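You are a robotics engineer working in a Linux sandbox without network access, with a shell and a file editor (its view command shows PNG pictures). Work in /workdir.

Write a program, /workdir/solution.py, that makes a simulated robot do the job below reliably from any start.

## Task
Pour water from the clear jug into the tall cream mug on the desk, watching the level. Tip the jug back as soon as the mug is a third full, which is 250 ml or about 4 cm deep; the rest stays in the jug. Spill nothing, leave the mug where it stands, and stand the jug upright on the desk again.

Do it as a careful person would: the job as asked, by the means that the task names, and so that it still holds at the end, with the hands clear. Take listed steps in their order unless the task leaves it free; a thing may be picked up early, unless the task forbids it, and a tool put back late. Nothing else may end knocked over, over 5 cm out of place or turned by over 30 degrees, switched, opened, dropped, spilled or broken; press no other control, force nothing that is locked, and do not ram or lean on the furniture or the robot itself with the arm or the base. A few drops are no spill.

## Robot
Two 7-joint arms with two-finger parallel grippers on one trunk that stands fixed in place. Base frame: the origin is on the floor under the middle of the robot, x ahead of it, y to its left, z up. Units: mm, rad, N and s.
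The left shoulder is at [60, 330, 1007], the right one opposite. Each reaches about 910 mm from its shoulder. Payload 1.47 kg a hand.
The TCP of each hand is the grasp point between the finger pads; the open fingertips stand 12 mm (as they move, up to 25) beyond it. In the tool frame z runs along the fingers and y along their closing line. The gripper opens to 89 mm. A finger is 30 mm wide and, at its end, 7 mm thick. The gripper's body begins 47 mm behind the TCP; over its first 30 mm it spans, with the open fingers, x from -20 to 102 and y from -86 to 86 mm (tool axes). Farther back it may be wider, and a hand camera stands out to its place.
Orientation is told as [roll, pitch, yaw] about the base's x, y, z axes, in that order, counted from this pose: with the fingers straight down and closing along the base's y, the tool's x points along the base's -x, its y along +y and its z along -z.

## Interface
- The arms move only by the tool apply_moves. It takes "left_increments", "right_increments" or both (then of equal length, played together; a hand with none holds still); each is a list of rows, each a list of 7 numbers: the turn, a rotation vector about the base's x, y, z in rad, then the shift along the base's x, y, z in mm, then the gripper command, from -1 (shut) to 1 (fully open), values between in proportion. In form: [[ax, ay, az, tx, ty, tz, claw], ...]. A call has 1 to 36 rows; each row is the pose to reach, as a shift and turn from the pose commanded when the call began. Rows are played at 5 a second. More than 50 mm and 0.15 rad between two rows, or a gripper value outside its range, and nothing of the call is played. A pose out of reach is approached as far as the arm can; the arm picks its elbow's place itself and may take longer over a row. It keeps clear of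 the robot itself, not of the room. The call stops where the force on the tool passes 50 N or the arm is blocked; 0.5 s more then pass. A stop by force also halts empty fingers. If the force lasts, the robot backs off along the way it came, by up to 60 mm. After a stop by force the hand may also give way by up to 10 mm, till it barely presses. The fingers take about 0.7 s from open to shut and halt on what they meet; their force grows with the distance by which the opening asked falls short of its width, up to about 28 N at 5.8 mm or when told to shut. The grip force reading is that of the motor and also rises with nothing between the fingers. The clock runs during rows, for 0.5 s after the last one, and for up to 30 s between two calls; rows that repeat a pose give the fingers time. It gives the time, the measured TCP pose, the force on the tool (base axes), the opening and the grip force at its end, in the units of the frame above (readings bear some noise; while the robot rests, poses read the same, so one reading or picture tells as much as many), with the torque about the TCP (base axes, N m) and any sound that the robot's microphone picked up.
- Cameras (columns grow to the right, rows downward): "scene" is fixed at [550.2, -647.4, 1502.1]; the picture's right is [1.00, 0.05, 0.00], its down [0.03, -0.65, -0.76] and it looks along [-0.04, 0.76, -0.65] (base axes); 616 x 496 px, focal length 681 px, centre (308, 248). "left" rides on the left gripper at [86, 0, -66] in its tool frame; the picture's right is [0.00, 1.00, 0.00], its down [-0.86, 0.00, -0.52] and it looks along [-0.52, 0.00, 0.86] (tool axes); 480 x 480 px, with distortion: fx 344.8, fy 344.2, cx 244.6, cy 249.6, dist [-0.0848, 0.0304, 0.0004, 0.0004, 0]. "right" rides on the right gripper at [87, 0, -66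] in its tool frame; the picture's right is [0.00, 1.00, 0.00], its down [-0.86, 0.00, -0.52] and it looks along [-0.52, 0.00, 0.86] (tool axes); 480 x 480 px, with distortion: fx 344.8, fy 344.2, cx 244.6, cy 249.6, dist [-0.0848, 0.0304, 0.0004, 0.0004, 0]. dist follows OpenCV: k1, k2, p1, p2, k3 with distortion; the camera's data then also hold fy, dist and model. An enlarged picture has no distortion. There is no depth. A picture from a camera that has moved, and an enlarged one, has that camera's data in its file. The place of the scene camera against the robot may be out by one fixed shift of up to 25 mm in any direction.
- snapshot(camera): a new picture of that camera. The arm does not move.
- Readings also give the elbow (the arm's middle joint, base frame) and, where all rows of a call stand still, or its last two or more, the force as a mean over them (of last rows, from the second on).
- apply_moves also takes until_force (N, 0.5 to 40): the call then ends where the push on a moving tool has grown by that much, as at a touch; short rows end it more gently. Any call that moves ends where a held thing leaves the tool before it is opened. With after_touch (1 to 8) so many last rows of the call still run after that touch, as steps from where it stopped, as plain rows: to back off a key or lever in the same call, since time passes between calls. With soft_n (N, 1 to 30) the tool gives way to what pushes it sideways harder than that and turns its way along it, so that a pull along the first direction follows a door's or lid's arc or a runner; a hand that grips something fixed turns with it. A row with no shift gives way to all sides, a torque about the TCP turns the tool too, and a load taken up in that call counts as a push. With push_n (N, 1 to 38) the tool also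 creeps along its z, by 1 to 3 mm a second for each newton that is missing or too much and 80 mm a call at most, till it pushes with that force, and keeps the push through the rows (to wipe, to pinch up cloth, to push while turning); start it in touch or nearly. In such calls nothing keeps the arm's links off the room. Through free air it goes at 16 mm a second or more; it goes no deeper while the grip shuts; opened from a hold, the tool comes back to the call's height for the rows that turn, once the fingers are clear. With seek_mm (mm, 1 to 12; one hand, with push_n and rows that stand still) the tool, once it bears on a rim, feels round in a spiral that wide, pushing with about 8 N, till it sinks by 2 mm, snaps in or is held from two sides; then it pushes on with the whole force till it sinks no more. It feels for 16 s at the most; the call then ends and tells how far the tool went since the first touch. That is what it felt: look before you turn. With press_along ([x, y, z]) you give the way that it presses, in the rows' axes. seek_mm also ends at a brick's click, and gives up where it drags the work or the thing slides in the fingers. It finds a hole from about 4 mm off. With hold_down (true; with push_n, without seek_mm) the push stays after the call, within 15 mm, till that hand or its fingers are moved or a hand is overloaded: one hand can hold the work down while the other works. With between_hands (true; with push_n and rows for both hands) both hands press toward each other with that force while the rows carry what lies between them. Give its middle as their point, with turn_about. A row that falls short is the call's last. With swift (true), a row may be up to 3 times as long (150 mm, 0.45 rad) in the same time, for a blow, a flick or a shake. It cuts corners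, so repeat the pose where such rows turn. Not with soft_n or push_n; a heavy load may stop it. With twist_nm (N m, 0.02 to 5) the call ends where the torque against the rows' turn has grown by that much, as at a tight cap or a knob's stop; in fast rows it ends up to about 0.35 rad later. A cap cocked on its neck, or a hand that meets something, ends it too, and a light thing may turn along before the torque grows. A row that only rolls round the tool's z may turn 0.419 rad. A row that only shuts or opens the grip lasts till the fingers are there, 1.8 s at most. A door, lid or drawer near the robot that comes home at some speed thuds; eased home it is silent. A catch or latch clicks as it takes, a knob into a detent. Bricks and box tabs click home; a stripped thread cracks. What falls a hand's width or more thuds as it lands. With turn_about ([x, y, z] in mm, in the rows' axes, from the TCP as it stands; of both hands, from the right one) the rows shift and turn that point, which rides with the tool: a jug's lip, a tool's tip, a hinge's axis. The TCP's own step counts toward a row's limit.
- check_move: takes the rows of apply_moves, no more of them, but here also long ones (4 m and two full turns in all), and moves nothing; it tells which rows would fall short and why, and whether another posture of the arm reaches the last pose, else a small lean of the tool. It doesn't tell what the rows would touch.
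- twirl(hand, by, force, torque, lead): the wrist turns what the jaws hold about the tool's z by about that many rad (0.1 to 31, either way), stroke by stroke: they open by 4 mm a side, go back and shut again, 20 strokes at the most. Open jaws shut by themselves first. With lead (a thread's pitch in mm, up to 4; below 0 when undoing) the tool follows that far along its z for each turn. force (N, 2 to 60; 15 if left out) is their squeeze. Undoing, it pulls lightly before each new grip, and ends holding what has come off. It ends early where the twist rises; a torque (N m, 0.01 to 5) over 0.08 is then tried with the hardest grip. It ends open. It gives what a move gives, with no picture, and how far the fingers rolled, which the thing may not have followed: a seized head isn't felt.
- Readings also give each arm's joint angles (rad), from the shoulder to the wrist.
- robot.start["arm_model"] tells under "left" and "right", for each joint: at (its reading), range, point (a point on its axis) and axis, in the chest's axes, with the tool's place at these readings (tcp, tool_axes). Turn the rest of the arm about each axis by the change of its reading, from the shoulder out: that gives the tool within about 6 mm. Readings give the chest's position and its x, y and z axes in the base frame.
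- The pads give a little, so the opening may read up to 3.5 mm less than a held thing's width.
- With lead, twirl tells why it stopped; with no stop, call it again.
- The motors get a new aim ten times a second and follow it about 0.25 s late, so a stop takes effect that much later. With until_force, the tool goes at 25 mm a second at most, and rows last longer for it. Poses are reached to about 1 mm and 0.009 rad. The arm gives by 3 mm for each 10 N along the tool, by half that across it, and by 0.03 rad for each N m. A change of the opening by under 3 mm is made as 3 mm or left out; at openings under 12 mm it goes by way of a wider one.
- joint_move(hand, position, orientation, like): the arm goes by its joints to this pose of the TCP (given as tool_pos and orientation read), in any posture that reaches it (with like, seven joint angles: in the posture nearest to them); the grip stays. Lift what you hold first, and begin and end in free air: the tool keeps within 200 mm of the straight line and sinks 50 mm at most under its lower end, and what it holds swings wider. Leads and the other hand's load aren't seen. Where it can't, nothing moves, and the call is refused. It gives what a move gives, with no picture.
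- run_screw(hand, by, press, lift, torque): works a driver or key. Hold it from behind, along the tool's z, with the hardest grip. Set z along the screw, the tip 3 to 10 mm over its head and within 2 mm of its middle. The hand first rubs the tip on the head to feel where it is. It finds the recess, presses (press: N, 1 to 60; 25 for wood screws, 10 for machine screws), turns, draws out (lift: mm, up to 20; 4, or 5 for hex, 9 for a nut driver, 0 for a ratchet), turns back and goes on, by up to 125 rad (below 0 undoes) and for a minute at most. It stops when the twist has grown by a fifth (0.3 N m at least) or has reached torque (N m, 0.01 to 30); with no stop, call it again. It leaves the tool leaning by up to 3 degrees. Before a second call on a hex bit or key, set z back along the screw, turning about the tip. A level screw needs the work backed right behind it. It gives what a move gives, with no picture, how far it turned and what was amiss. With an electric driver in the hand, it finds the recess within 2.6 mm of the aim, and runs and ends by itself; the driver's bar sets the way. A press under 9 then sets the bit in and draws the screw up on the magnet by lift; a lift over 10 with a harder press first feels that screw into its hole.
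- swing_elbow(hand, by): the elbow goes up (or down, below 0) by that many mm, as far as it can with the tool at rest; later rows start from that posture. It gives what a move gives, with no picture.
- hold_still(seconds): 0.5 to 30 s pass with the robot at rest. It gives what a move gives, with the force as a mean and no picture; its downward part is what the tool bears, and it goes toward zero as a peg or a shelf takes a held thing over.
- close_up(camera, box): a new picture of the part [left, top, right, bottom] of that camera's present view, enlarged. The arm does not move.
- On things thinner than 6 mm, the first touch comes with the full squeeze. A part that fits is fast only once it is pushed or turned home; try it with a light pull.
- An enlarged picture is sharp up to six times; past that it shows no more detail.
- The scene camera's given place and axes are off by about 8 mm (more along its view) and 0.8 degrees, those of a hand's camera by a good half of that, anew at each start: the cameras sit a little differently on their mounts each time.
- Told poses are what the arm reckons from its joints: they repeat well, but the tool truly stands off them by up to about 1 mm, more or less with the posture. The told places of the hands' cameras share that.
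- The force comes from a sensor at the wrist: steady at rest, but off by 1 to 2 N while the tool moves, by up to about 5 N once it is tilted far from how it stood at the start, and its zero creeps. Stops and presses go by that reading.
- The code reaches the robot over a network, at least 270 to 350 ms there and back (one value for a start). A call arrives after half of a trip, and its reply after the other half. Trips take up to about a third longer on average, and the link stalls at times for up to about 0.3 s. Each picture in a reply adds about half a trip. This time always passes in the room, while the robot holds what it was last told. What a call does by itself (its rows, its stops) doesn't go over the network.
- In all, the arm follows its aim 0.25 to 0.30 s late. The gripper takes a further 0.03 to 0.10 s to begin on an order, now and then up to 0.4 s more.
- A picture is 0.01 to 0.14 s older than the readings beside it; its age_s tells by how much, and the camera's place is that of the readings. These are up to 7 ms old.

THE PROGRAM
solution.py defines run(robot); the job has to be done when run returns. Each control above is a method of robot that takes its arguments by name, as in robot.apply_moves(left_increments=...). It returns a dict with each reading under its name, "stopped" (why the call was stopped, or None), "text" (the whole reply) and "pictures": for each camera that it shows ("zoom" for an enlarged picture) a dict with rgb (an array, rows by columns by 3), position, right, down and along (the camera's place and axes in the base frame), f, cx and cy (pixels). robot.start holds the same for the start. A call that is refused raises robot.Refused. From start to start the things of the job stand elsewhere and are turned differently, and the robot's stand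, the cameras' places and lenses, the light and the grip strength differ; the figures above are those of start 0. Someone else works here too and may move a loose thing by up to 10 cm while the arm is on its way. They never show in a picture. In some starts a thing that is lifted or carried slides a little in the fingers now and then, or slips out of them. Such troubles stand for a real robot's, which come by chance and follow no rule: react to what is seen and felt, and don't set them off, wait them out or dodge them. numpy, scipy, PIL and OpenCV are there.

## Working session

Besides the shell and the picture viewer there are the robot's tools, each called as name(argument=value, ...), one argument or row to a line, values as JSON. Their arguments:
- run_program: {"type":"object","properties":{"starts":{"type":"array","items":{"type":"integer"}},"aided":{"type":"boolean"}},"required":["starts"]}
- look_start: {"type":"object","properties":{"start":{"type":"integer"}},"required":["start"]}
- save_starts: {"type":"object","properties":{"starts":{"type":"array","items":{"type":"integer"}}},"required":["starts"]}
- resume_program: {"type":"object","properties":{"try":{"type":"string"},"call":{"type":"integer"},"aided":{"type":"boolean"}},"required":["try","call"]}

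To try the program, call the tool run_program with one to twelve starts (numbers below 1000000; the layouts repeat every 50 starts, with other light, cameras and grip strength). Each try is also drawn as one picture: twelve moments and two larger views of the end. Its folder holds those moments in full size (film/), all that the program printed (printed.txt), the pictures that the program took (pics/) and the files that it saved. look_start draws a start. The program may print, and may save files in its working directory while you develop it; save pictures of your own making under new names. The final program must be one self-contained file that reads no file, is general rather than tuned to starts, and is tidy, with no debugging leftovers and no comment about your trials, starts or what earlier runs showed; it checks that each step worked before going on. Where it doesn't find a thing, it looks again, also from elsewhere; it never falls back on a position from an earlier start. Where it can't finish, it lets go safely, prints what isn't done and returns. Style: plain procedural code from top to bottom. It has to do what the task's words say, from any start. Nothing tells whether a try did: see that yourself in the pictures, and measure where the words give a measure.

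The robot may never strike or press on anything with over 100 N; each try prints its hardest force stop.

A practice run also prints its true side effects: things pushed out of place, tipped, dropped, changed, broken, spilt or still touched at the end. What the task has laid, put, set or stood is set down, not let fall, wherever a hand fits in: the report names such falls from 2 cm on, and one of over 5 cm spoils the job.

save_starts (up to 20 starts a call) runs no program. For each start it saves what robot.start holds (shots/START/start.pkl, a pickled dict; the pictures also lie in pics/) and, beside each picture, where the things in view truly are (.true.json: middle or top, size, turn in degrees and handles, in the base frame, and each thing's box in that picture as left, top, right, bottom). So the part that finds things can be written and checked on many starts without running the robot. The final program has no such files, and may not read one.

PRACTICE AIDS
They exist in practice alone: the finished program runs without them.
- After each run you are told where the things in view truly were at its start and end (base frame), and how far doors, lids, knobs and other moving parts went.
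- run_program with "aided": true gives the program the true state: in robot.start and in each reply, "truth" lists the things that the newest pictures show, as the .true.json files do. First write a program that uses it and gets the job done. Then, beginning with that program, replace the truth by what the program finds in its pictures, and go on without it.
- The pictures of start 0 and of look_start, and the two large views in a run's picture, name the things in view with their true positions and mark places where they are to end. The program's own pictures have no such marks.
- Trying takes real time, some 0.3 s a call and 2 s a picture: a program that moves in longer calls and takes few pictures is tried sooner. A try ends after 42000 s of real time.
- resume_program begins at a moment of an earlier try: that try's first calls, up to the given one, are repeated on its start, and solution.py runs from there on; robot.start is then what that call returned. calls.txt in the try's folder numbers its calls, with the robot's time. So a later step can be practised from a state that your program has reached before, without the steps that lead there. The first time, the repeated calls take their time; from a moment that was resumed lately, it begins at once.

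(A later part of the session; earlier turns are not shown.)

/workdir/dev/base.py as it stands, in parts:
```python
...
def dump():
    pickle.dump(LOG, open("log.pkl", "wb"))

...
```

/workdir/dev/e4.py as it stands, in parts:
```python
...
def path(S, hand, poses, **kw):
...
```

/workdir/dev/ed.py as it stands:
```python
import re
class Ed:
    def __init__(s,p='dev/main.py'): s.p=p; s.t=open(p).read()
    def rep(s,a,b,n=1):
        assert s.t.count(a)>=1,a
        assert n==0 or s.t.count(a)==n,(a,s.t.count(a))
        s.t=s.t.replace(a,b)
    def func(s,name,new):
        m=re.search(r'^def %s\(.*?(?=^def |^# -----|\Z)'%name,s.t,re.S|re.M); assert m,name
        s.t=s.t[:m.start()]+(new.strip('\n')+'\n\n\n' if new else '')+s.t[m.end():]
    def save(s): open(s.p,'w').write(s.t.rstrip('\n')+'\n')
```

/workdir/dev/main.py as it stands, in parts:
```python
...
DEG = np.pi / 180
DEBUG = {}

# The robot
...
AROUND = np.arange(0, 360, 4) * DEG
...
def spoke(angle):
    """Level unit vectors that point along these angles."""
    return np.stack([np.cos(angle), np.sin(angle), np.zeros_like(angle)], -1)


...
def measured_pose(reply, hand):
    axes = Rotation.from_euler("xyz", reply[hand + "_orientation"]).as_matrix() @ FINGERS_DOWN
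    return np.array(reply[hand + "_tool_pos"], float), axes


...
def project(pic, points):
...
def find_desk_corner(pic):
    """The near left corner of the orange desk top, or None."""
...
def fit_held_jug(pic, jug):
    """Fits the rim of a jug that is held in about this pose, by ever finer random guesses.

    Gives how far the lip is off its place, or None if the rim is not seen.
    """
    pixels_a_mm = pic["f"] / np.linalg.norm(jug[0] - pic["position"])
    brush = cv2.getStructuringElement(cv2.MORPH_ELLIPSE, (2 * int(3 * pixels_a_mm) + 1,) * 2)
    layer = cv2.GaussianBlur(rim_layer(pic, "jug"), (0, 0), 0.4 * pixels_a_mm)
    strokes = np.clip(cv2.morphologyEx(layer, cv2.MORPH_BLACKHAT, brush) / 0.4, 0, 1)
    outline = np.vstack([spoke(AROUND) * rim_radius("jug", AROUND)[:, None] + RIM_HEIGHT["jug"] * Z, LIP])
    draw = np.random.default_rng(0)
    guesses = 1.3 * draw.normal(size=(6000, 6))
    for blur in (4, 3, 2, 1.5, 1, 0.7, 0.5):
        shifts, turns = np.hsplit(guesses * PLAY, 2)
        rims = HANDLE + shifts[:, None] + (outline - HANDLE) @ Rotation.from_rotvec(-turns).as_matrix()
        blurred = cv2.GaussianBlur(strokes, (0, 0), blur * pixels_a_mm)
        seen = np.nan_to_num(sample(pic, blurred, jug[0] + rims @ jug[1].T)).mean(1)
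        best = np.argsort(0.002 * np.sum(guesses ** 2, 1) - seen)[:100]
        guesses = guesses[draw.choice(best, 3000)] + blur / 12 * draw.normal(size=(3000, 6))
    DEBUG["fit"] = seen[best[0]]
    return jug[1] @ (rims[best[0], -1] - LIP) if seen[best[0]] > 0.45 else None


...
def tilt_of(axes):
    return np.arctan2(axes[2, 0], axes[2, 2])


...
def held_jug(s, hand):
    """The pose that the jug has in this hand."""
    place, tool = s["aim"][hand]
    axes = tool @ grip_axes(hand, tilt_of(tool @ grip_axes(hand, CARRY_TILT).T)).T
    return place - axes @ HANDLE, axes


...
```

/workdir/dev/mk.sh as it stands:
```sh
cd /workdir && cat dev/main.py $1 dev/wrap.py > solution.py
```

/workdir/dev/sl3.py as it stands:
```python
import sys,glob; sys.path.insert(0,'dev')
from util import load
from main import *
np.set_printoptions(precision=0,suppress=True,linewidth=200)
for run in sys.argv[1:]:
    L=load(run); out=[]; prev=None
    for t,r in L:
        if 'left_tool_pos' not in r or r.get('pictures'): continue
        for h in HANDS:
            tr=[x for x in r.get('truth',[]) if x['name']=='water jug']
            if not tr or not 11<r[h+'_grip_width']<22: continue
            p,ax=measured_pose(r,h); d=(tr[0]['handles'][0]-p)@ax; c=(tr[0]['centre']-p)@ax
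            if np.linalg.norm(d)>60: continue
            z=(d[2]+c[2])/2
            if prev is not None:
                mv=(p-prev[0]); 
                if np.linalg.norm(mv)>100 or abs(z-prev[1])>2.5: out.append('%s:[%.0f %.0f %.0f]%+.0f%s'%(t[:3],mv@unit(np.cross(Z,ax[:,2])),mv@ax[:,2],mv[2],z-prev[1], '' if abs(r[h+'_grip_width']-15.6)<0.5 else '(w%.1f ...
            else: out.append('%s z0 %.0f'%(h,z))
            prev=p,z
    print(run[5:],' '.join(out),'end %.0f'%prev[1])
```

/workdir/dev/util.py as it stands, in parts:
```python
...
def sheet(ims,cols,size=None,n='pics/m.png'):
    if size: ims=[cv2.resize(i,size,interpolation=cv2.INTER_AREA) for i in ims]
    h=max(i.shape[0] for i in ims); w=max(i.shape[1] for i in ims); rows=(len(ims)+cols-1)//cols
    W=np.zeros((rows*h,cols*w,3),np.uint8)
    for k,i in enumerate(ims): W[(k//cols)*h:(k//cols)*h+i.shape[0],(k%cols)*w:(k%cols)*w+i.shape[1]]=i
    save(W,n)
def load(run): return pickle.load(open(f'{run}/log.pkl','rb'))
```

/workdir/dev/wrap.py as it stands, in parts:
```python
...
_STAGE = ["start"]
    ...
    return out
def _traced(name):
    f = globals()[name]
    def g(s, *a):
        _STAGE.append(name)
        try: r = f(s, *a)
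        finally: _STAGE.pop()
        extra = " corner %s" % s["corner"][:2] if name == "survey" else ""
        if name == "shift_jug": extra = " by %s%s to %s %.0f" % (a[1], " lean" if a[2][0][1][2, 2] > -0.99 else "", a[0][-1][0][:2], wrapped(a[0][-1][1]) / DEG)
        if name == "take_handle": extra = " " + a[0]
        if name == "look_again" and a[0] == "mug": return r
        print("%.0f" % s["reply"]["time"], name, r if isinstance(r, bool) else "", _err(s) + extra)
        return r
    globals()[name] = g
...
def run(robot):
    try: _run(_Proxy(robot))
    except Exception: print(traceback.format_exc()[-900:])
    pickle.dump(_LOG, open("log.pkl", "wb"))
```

View /workdir/start0/pics/000_scene.png

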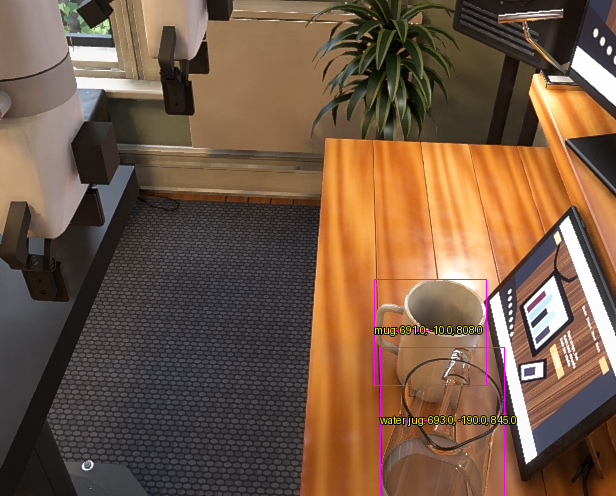

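```bash
cd /workdir; cat dev/v.py; ls runs/022_start9/pics | head -8; python3 - <<'E'
import sys; sys.path.insert(0,'dev')
from util import load, sheet
from main import *
ims=[]
for run in ('022_start9','023_start55'):
    L=load('runs/'+run)
    p=[r['pictures']['left'] for t,r in L if 'left' in r.get('pictures',{})][0]
    c=find_desk_corner(p); im=cv2.resize(p['rgb'],None,fx=1.5,fy=1.5)
    for x in (105,155):
        for y in (-155,-305):
            for q in project(p,c+[x,y,0]+60*spoke(AROUND)): cv2.circle(im,tuple((q*1.5).round().astype(int)),1,(0,255,0),-1)
    ims.append(im)
sheet(ims,2,(600,600))
E
```

```text
import sys; sys.path.insert(0,'dev')
from util import *
run=sys.argv[1]; cols=int(sys.argv[2]); tags=sys.argv[3:]
L=load(run)
ims=[]
for t,r in L:
    if (not tags and t!='start') or t in tags or any(x.endswith('*') and t.startswith(x[:-1]) for x in tags):
        for c,p in r.get('pictures',{}).items():
            im=p['rgb'].copy(); cv2.putText(im,t,(5,15),0,0.5,(255,255,0),1); ims.append(im)
sheet(ims,cols)
000_left.json
000_left.png
000_right.json
000_right.png
000_scene.json
000_scene.png
010_left.json
010_left.png
```

View /workdir/pics/m.png

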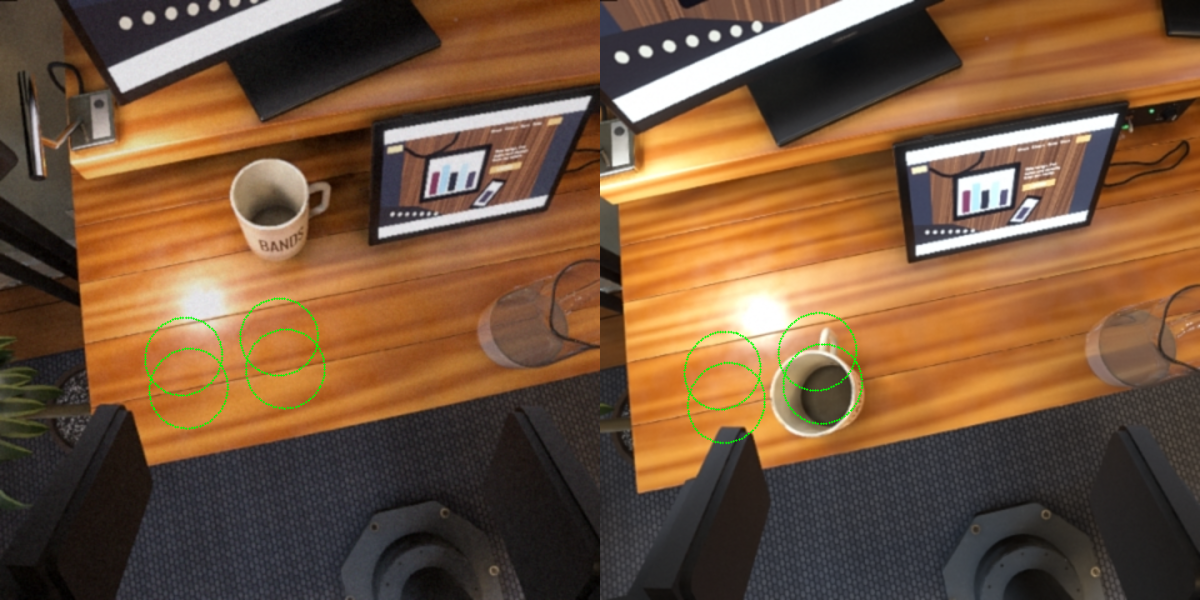

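```bash
cd /workdir; sh dev/mk.sh ""
```

```text
(no output)
```

run_program(
  starts=[57,55,2,0],
  aided=true,
)

```text
start 57: the program ran to its end; ended at 636 s after 406 calls; force stops 0; side effects: none; picture: runs/030_start57/film.png
truly, at the start (base frame, mm): water jug middle [682.0, -277.0, 845.0], turned 83.0 degrees; mug middle [709.0, 178.0, 808.0], turned 123.0 degrees
truly, at the end (base frame, mm): water jug middle [688.0, -132.0, 845.0], turned 63.0 degrees; mug middle [709.0, 178.0, 808.0], turned 123.0 degrees
truly, parts that move: tablet power button slides from 0 (shut) to 1 (open) mm: -0 at the start, -0 to -0 on the way, -0 at the end; audio interface phantom switch turns from 0 (shut) to 50 (open) degrees: -0 at the start, -0 to -0 on the way, -0 at the end; audio interface gain knob turns from 0 (shut) to 270 (open) degrees: 0 at the start, 0 to 0 on the way, 0 at the end; audio interface monitor knob turns from 0 (shut) to 270 (open) degrees: 135 at the start, 135 to 135 on the way, 135 at the end; little desk lamp power button slides from 0 (shut) to 3 (open) mm: -0 at the start, -0 to -0 on the way, -0 at the end; far screen power button slides from 0 (shut) to 2 (open) mm: -0 at the start, -0 to -0 on the way, -0 at the end
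45 survey   jug err [-1.6  3.2] -0.3 mug err [-0.2  0.9] corner [582. 566.]
98 shift_jug   jug err [ 8.3 15.7] -6.5 mug err [-0.2  0.9] by right to [ 662. -214.] 58
110 look_again   jug err [-2.   3.9] 0.2 mug err [-0.5  0.8]
188 shift_jug   jug err [ 9.4 -1.8] 0.9 mug err [-0.5  0.8] by right to [ 662. -214.] 58
200 look_again   jug err [-0.8  3.2] 0.6 mug err [-0.4  0.7]
233 take_handle True  jug err [-0.8  2.2] 0.6 mug err [-0.4  0.7] left
Putting the jug back, since the handle has slid to the end of the pads.
312 put_back   jug err [17.2  1.2] -10.2 mug err [-0.4  0.7]
331 look_again   jug err [-1.5  3.2] 0.4 mug err [-0.5  0.9]
365 take_handle True  jug err [-2.   2.3] -0.6 mug err [-0.5  0.9] left
Putting the jug back, since the handle has slid to the end of the pads.
426 put_back   jug err [ 1.5 14.2] 0.4 mug err [-0.5  0.9]
444 look_again   jug err [-1.   3.3] 0.2 mug err [-0.4  0.9]
479 take_handle True  jug err [-2.4  2.5] -0.8 mug err [-0.4  0.9] left
slide True [-16.4   3.4   3.6] 0.9783507
load 1318
pour 65.7 t 520.6 weighed 0 seen None c [] slide [-14.2   4.7   0.6] 0.98
pour 68.4 t 524.1 weighed -20 seen None c [] slide [-14.4   4.6   1.2] 0.97
pour 71.1 t 527.0 weighed -61 seen None c [] slide [-14.2   4.3   2.5] 0.95
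pour 73.8 t 529.7 weighed -10 seen None c [] slide [-14.4   4.1   1.7] 0.91
pour 76.5 t 533.3 weighed 51 seen 78 c -1766 slide [-14.8   3.5   1.5] 0.92
pour 78.7 t 536.9 weighed 112 seen 155 c -1744 slide [-15.5   1.7   4.4] 0.91
pour 80.6 t 539.7 weighed 183 seen 180 c -1754 slide [-15.3   2.6   3. ] 0.91
pour 82.5 t 542.6 weighed 204 seen 243 c -1746 slide [-15.    3.1   2. ] 0.89
after weighed 238 seen 259.11747477863514
552 pour   jug tilt 54 mug err [-4.6  2. ]
616 put_back   jug err [11.  -8.4] -1.2 mug err [-4.6  2. ]
636 look_again   jug err [-0.8  3.3] 0.1 mug err [-0.6  0.8]
Done: the mug holds about 254 ml and the jug stands on the desk.

start 55: the program ran to its end; ended at 336 s after 211 calls; force stops 0; side effects: none; picture: runs/030_start55/film.png
truly, at the start (base frame, mm): water jug middle [600.0, -135.0, 845.0], turned -77.0 degrees; mug middle [639.0, 330.0, 808.0], turned -17.0 degrees
truly, at the end (base frame, mm): water jug middle [615.0, 13.0, 845.0], turned 75.0 degrees; mug middle [639.0, 330.0, 808.0], turned -17.0 degrees
truly, parts that move: tablet power button slides from 0 (shut) to 1 (open) mm: -0 at the start, -0 to -0 on the way, -0 at the end; audio interface phantom switch turns from 0 (shut) to 50 (open) degrees: -0 at the start, -0 to -0 on the way, -0 at the end; audio interface monitor knob turns from 0 (shut) to 270 (open) degrees: 135 at the start, 135 to 135 on the way, 135 at the end; little desk lamp power button slides from 0 (shut) to 3 (open) mm: -0 at the start, -0 to -0 on the way, -0 at the end; audio interface gain knob turns from 0 (shut) to 270 (open) degrees: 0 at the start, 0 to 0 on the way, 0 at the end; far screen power button slides from 0 (shut) to 2 (open) mm: -0 at the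 start, -0 to -0 on the way, -0 at the end
45 survey   jug err [ 0.8 -1.7] -1.8 mug err [-0.3  1.3] corner [524. 648.]
129 shift_jug   jug err [-2.6 13.1] -1.8 mug err [-0.3  1.3] by right to [ 604. -107.] 41
141 look_again   jug err [1.5 2.6] -0.5 mug err [-0.6  1.1]
174 take_handle True  jug err [0.5 2.6] -0.5 mug err [-0.6  1.1] left
slide True [-9.4 -1.1  7.5] 0.96096534
load 1340
pour 65.7 t 217.1 weighed -20 seen None c [] slide [-8.4  0.6  4.8] 0.96
pour 68.4 t 220.8 weighed 10 seen None c [] slide [-8.6 -0.9  5.7] 0.98
pour 71.1 t 223.6 weighed 0 seen None c [] slide [-7.5  0.5  3.3] 0.97
pour 73.8 t 226.4 weighed 31 seen None c [] slide [-7.3 -0.7  3.6] 0.95
pour 76.5 t 229.1 weighed 51 seen 51 c -1786 slide [-7.5 -4.1  7. ] 0.97
pour 78.4 t 232.0 weighed 51 seen 56 c -1826 slide [-8.7 -5.4  7.9] 0.96
pour 80.4 t 234.8 weighed 102 seen 97 c -1833 slide [-9.4 -4.7  7.4] 0.95
pour 82.0 t 237.6 weighed 143 seen 134 c -1831 slide [ -6.4 -10.1  11.9] 0.95
pour 83.6 t 240.4 weighed 153 seen 181 c -1831 slide [ -7.7 -10.9  11.9] 0.95
pour 85.6 t 243.2 weighed 163 seen 191 c -1871 slide [ -8.  -11.   10.9] 0.94
pour 86.1 t 246.0 weighed 214 seen 238 c -1835 slide [ -7.5 -11.9  12.4] 0.95
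after weighed 224 seen 232.57047077465742
255 pour   jug tilt 49 mug err [1.8 1.7]
Putting the jug back, since the handle has slid to the end of the pads.
315 put_back   jug err [20.9  5.6] -5.6 mug err [1.8 1.7]
336 look_again   jug err [0.8 3. ] -0.8 mug err [-0.5  1.2]
Done: the mug holds about 230 ml and the jug stands on the desk.

start 2: the program ran to its end; ended at 309 s after 200 calls; force stops 0; side effects: none; picture: runs/030_start2/film.png
truly, at the start (base frame, mm): water jug middle [632.0, -227.0, 845.0], turned 83.0 degrees; mug middle [557.0, 84.0, 808.0], turned -87.0 degrees
truly, at the end (base frame, mm): water jug middle [643.0, 442.0, 845.0], turned 69.0 degrees; mug middle [557.0, 84.0, 808.0], turned -87.0 degrees; far screen middle [962.0, 167.0, 1136.0], turned -74.0 degrees
truly, parts that move: tablet power button slides from 0 (shut) to 1 (open) mm: -0 at the start, -0 to -0 on the way, -0 at the end; audio interface gain knob turns from 0 (shut) to 270 (open) degrees: 0 at the start, 0 to 0 on the way, 0 at the end; audio interface phantom switch turns from 0 (shut) to 50 (open) degrees: -0 at the start, -0 to -0 on the way, -0 at the end; audio interface monitor knob turns from 0 (shut) to 270 (open) degrees: 135 at the start, 135 to 135 on the way, 135 at the end; little desk lamp power button slides from 0 (shut) to 3 (open) mm: -0 at the start, -0 to -0 on the way, -0 at the end; far screen power button slides from 0 (shut) to 2 (open) mm: -0 at the start, -0 to -0 on the way, -0 at the end
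43 survey   jug err [-0.5  2.2] 0.3 mug err [-0.5 -1.2] corner [478. 600.]
114 shift_jug   jug err [ 7.4 -6.9] 2.1 mug err [-0.5 -1.2] by right to [ 558. -305.] 48
127 look_again   jug err [1.  1.7] 0.1 mug err [-0.6 -1.2]
161 take_handle True  jug err [-0.   0.7] 0.1 mug err [-0.6 -1.2] left
slide True [-7.4  5.4  2.1] 0.8506463
load 1346
pour 65.7 t 201.8 weighed -11 seen None c [] slide [-8.4  0.8  6.4] 0.99
pour 68.4 t 204.5 weighed 40 seen None c [] slide [-9.2  1.5  5.6] 0.98
pour 71.1 t 207.2 weighed -11 seen None c [] slide [-8.9 -0.2  6.4] 0.98
pour 73.8 t 209.9 weighed 30 seen 10 c [] slide [-8.9  0.2  5.5] 0.95
pour 76.5 t 212.6 weighed 30 seen 28 c -1809 slide [-8.7 -0.5  6.1] 0.92
pour 78.6 t 215.3 weighed 70 seen 102 c -1792 slide [-9.8 -0.7  6.6] 0.91
pour 80.5 t 218.8 weighed 142 seen 147 c -1787 slide [-8.7  0.1  3.8] 0.92
pour 82.4 t 221.6 weighed 172 seen 211 c -1775 slide [-9.1 -0.3  4.6] 0.90
pour 84.0 t 224.3 weighed 203 seen 250 c -1777 slide [-10.   -0.3   4.7] 0.91
after weighed 264 seen 262.3544073741203
233 pour   jug tilt 53 mug err [-1.1 -1.2]
287 put_back   jug err [-0.5  2.7] -0.1 mug err [-1.1 -1.2]
308 look_again   jug err [-0.9  1.9] -0.8 mug err [-0.6 -1.2]
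Done: the mug holds about 263 ml and the jug stands on the desk.

start 0: the program ran to its end; ended at 320 s after 235 calls; force stops 0; side effects: none; picture: runs/030_start0/film.png
truly, at the start (base frame, mm): water jug middle [693.0, -190.0, 845.0], turned 74.0 degrees; mug middle [691.0, -10.0, 808.0], turned 167.0 degrees
truly, at the end (base frame, mm): water jug middle [688.0, -265.0, 845.0], turned -53.0 degrees; mug middle [691.0, -10.0, 808.0], turned 167.0 degrees
truly, parts that move: tablet power button slides from 0 (shut) to 1 (open) mm: -0 at the start, -0 to -0 on the way, -0 at the end; audio interface gain knob turns from 0 (shut) to 270 (open) degrees: 0 at the start, 0 to 0 on the way, 0 at the end; audio interface phantom switch turns from 0 (shut) to 50 (open) degrees: -0 at the start, -0 to -0 on the way, -0 at the end; audio interface monitor knob turns from 0 (shut) to 270 (open) degrees: 135 at the start, 135 to 135 on the way, 135 at the end; near screen power button slides from 0 (shut) to 2 (open) mm: -0 at the start, -0 to -0 on the way, -0 at the end
44 survey   jug err [-0.7  2.5] 0.3 mug err [-0.8 -0.3] corner [534. 602.]
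130 shift_jug   jug err [ -5.1 -12.2] 0.3 mug err [-0.8 -0.3] by right to [ 664. -253.] -53
144 look_again   jug err [-1.2 -1.6] 0.7 mug err [-3.6  0.5]
183 take_handle True  jug err [-0.9 -0.3] -0.3 mug err [-3.6  0.5] right
slide True [-8.3 -4.8 -1.9] 0.88418263
load 1344
pour 65.7 t 218.0 weighed 3 seen None c [] slide [-7.7 -4.5 -2.1] 0.89
pour 68.4 t 220.7 weighed 34 seen None c [] slide [-8.3 -3.5  0. ] 0.88
pour 71.1 t 223.4 weighed -7 seen None c [] slide [-5.8 -4.9 -2.3] 0.87
pour 73.8 t 226.1 weighed 13 seen 18 c -1755 slide [-5.1 -4.  -1.5] 0.85
pour 76.0 t 229.5 weighed 115 seen 100 c -1720 slide [-4.5 -4.  -1.9] 0.81
pour 77.9 t 232.2 weighed 115 seen 142 c -1735 slide [-4.1 -4.6 -2.4] 0.79
pour 79.8 t 234.8 weighed 187 seen 186 c -1729 slide [-4.8 -4.5 -1.8] 0.79
pour 81.7 t 237.5 weighed 309 seen 260 c -1687 slide [-5.6 -3.8 -0.4] 0.76
after weighed 278 seen 260.0065341224613
247 pour   jug tilt 55 mug err [-0.7 -0. ]
299 put_back   jug err [-4.2  1.4] 0.7 mug err [-0.7 -0. ]
320 look_again   jug err [-0.5 -1.2] 0.6 mug err [-3.5  0.3]
Done: the mug holds about 265 ml and the jug stands on the desk.
```

```bash
cd /workdir; python3 dev/sl3.py runs/030_*
```

```text
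030_start0 right z0 2 089:[153 -1 74]-1 092:[1 -1 139]+1 122:[-9 -1 109]+1 131:[-9 0 -127]-0 end 2
030_start2 left z0 3 089:[-153 -1 71]-2 092:[0 -0 138]-0 093:[280 -123 0]+0 094:[297 -74 0]-0 125:[9 -1 110]+0 133:[110 -61 -0]-0 134:[10 1 -126]+0 end 2
030_start55 left z0 1 089:[-153 -2 76]-2 090:[-0 0 26]-5 092:[-0 -1 137]-0 093:[318 -111 1]+0 094:[335 26 0]-2 129:[9 -0 110]-4(w18.1) 135:[-279 45 -0]-4(w17.2) 136:[-266 96 -1]-1(w17.2) 137:[9 1 -126]-0(w17.6) end -16
030_start57 left z0 4 119:[-152 -1 71]-2 122:[-0 -1 143]-4 123:[298 -52 -0]-5 124:[303 -5 1]-8(w17.7) 130:[-263 53 -0]+0(w17.7) 131:[-254 86 0]+0(w17.7) 132:[9 0 -127]+0(w17.7) 169:[0 -37 -5]+17 174:[-151 -0 73]-2(w17.3) 177:[-0 -0 142]-0(w16.3) 182:[10 0 -128]-1(w16.3) 224:[-152 0 76]-2 227:[-0 -0 137]-0 228:[284 -23 1]-8 229:[285 -12 0]+0 258:[9 0 109]-1 266:[-265 48 -0]-3 267:[-256 80 -1]-4(w17.7) 268:[9 0 -126]-0(w17.7) end -12
```

View /workdir/runs/030_start55/film.png

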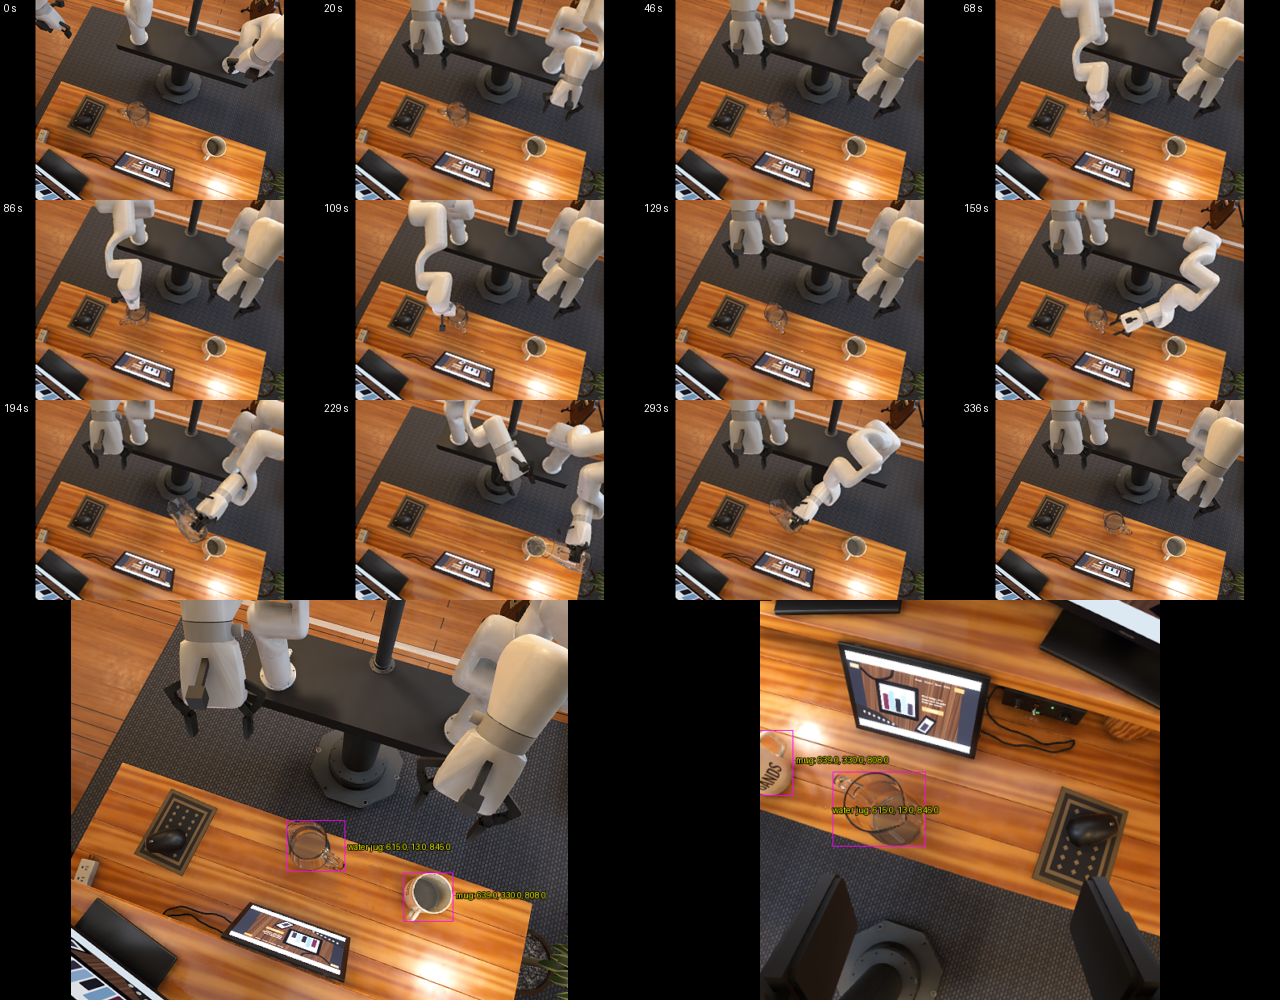

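```bash
cd /workdir; python3 - <<'E'
import sys; sys.path.insert(0,'dev')
from util import load
from main import *
np.set_printoptions(precision=1,suppress=True,linewidth=200)
L=load('runs/030_start57')
for t,r in L[165:184]+L[216:228]:
    if 'left_tool_pos' not in r or r.get('pictures'): continue
    p,ax=measured_pose(r,'left'); x=[x for x in r['truth'] if x['name']=='water jug']
    if x: x=x[0]; print(t[:8],r['left_grip_width'],'tilt %.0f'%(tilt_of(held_jug({"aim":{'left':(p,ax)}},'left')[1])/DEG),x['tilt'],'h',(x['handles'][0]-p)@ax,'c',(x['centre']-p)@ax,r['left_ft_force'])
E
```

```text
165_take 44.9 tilt 0 0 h [-1.8  1.8 72.3] c [-34.6  81.   74.8] [-0.1, 0.0, 0.4]
167_take 44.9 tilt 0 0 h [-1.8  1.8  2.2] c [-34.6  80.9   4.9] [-0.3, -0.1, 0.3]
168_take 44.9 tilt 0 0 h [-1.9  1.7  2.3] c [-34.7  80.9   4.8] [-0.2, -0.2, 0.3]
169_take 15.6 tilt -0 0 h [-2.5 -1.   2.6] c [-35.9  77.8   5.6] [-1.3, -2.8, 1.0]
172_take 15.6 tilt -0 0 h [-2.4 -1.7  2.4] c [-35.9  77.2   5.2] [-1.5, -3.4, 0.9]
173_take 15.6 tilt -0 0 h [-2.5 -1.7  2.3] c [-35.9  77.2   5.2] [-1.3, -3.5, 1.0]
174_star 17.3 tilt 49 45 h [-8.9 -1.6  2.5] c [-36.1  79.    1.5] [0.4, 1.6, -5.9]
175_star 16.3 tilt 48 42 h [-8.7 -0.7  3.6] c [-33.1  81.9   2.2] [0.0, -0.2, -12.8]
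176_put_ 16.3 tilt 48 42 h [-9.1 -0.6  3. ] c [-33.2  81.2   1.6] [0.0, 0.0, -12.8]
177_put_ 16.3 tilt 48 41 h [-9.6 -0.4  2.8] c [-32.8  81.1   1.6] [-0.4, 0.0, -12.8]
178_put_ 16.3 tilt 48 41 h [-9.7 -0.5  2.8] c [-32.8  81.1   1.5] [-0.6, -0.1, -12.8]
179_put_ 16.3 tilt 48 41 h [-9.7 -0.5  2.8] c [-32.8  81.1   1.5] [-0.7, -0.2, -12.8]
180_put_ 16.3 tilt 48 41 h [-9.7 -0.5  2.8] c [-32.8  81.1   1.5] [-0.5, 0.0, -12.9]
181_put_ 16.3 tilt 48 42 h [-9.4 -0.7  3.3] c [-32.6  81.8   2.1] [-0.7, -0.3, -12.6]
182_put_ 16.3 tilt 40 34 h [-9.  -1.1  2.4] c [-33.4  80.9   1.9] [-0.5, -0.2, -13.1]
183_put_ 16.3 tilt 40 34 h [-9.  -0.5  3.3] c [-33.3  81.7   1.8] [-0.4, -0.2, -13.0]
217_take 43.9 tilt 0 0 h [-1.9  2.3  1.9] c [-34.8  81.7   4.2] [-0.3, 0.0, 0.2]
218_take 43.9 tilt 0 0 h [-1.7  2.2  2. ] c [-34.6  81.7   4.3] [-0.3, 0.0, 0.1]
219_take 15.6 tilt -1 0 h [-2.1 -1.5  1.7] c [-35.8  76.9   5.8] [-1.5, -2.8, 0.8]
222_take 15.6 tilt -1 0 h [-2.1 -1.1  1.8] c [-35.8  77.3   5.9] [-2.0, -3.1, 0.7]
223_take 15.6 tilt -1 0 h [-2.1 -1.   1.8] c [-35.8  77.4   5.9] [-1.0, -3.9, 0.7]
224_star 15.6 tilt 48 49 h [-3.2 -1.4  1.9] c [-37.1  77.7   2. ] [-0.2, -0.1, -13.2]
225_star 15.6 tilt 48 49 h [-3.4 -1.3  2.8] c [-36.4  77.3   2. ] [-0.1, -0.1, -13.1]
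226_star 15.6 tilt 48 49 h [-3.4 -1.1  2.8] c [-36.4  77.4   1.9] [-0.2, -0.1, -13.3]
227_star 15.6 tilt 48 49 h [-2.6 -1.2  2.5] c [-36.9  77.5   1.4] [-0.4, 0.2, -12.9]
```

```bash
cd /workdir; python3 - <<'E'
import sys,re; sys.path.insert(0,'dev')
from ed import Ed
e=Ed()
e.rep('DEBUG = {}\n','')
e.rep('    DEBUG["fit"] = seen[best[0]]\n','')
e.t=re.sub(r'^ +print\("(load|pour|after|slide).*\n','',e.t,flags=re.M)
e.save()
print([l for l in e.t.split('\n') if 'print' in l or 'DEBUG' in l])
w=open('dev/wrap.py').read()
w=w.replace('''def _traced(name):''','''_NOTES = []
_blend, _watch = blend, watch
def blend(seen, weighed):
    _NOTES.append("seen %s weighed %.0f" % (seen and round(seen), weighed)); return _blend(seen, weighed)
def watch(s, hand, about):
    r = _watch(s, hand, about)
    _NOTES.append("t %.1f tilt %.1f about %.0f w %.1f %s" % (s["reply"]["time"], tilt_of(held_jug(s, hand)[1]) / DEG, about, s["reply"][hand + "_grip_width"], r)); return r
def _traced(name):''')
w=w.replace('''        if name == "take_handle":''','''        if name == "pour": extra = " " + _NOTES[-1]
        if name == "look_again" and _STAGE[-1] == "start" and s["volume"] == 0 and a[0] == "jug": return r
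        if name == "take_handle":''')
w=w.replace('''    pickle.dump(_LOG''','''    open("notes.txt", "w").write("\\n".join(_NOTES))
    pickle.dump(_LOG''')
open('dev/wrap.py','w').write(w)
E
sh dev/mk.sh ""; python3 -c "import solution"
```

```text
['            print(f"Putting the jug back, since {trouble}.")', '                print(f"Beginning anew, since {trouble}.")', '                print(f"Done: the mug holds about {s[\'volume\']:.0f} ml and the jug stands on the desk.")', '        print(f"Not done, since {trouble}. The mug holds about {s[\'volume\']:.0f} of {WANTED:.0f} ml.")']
```

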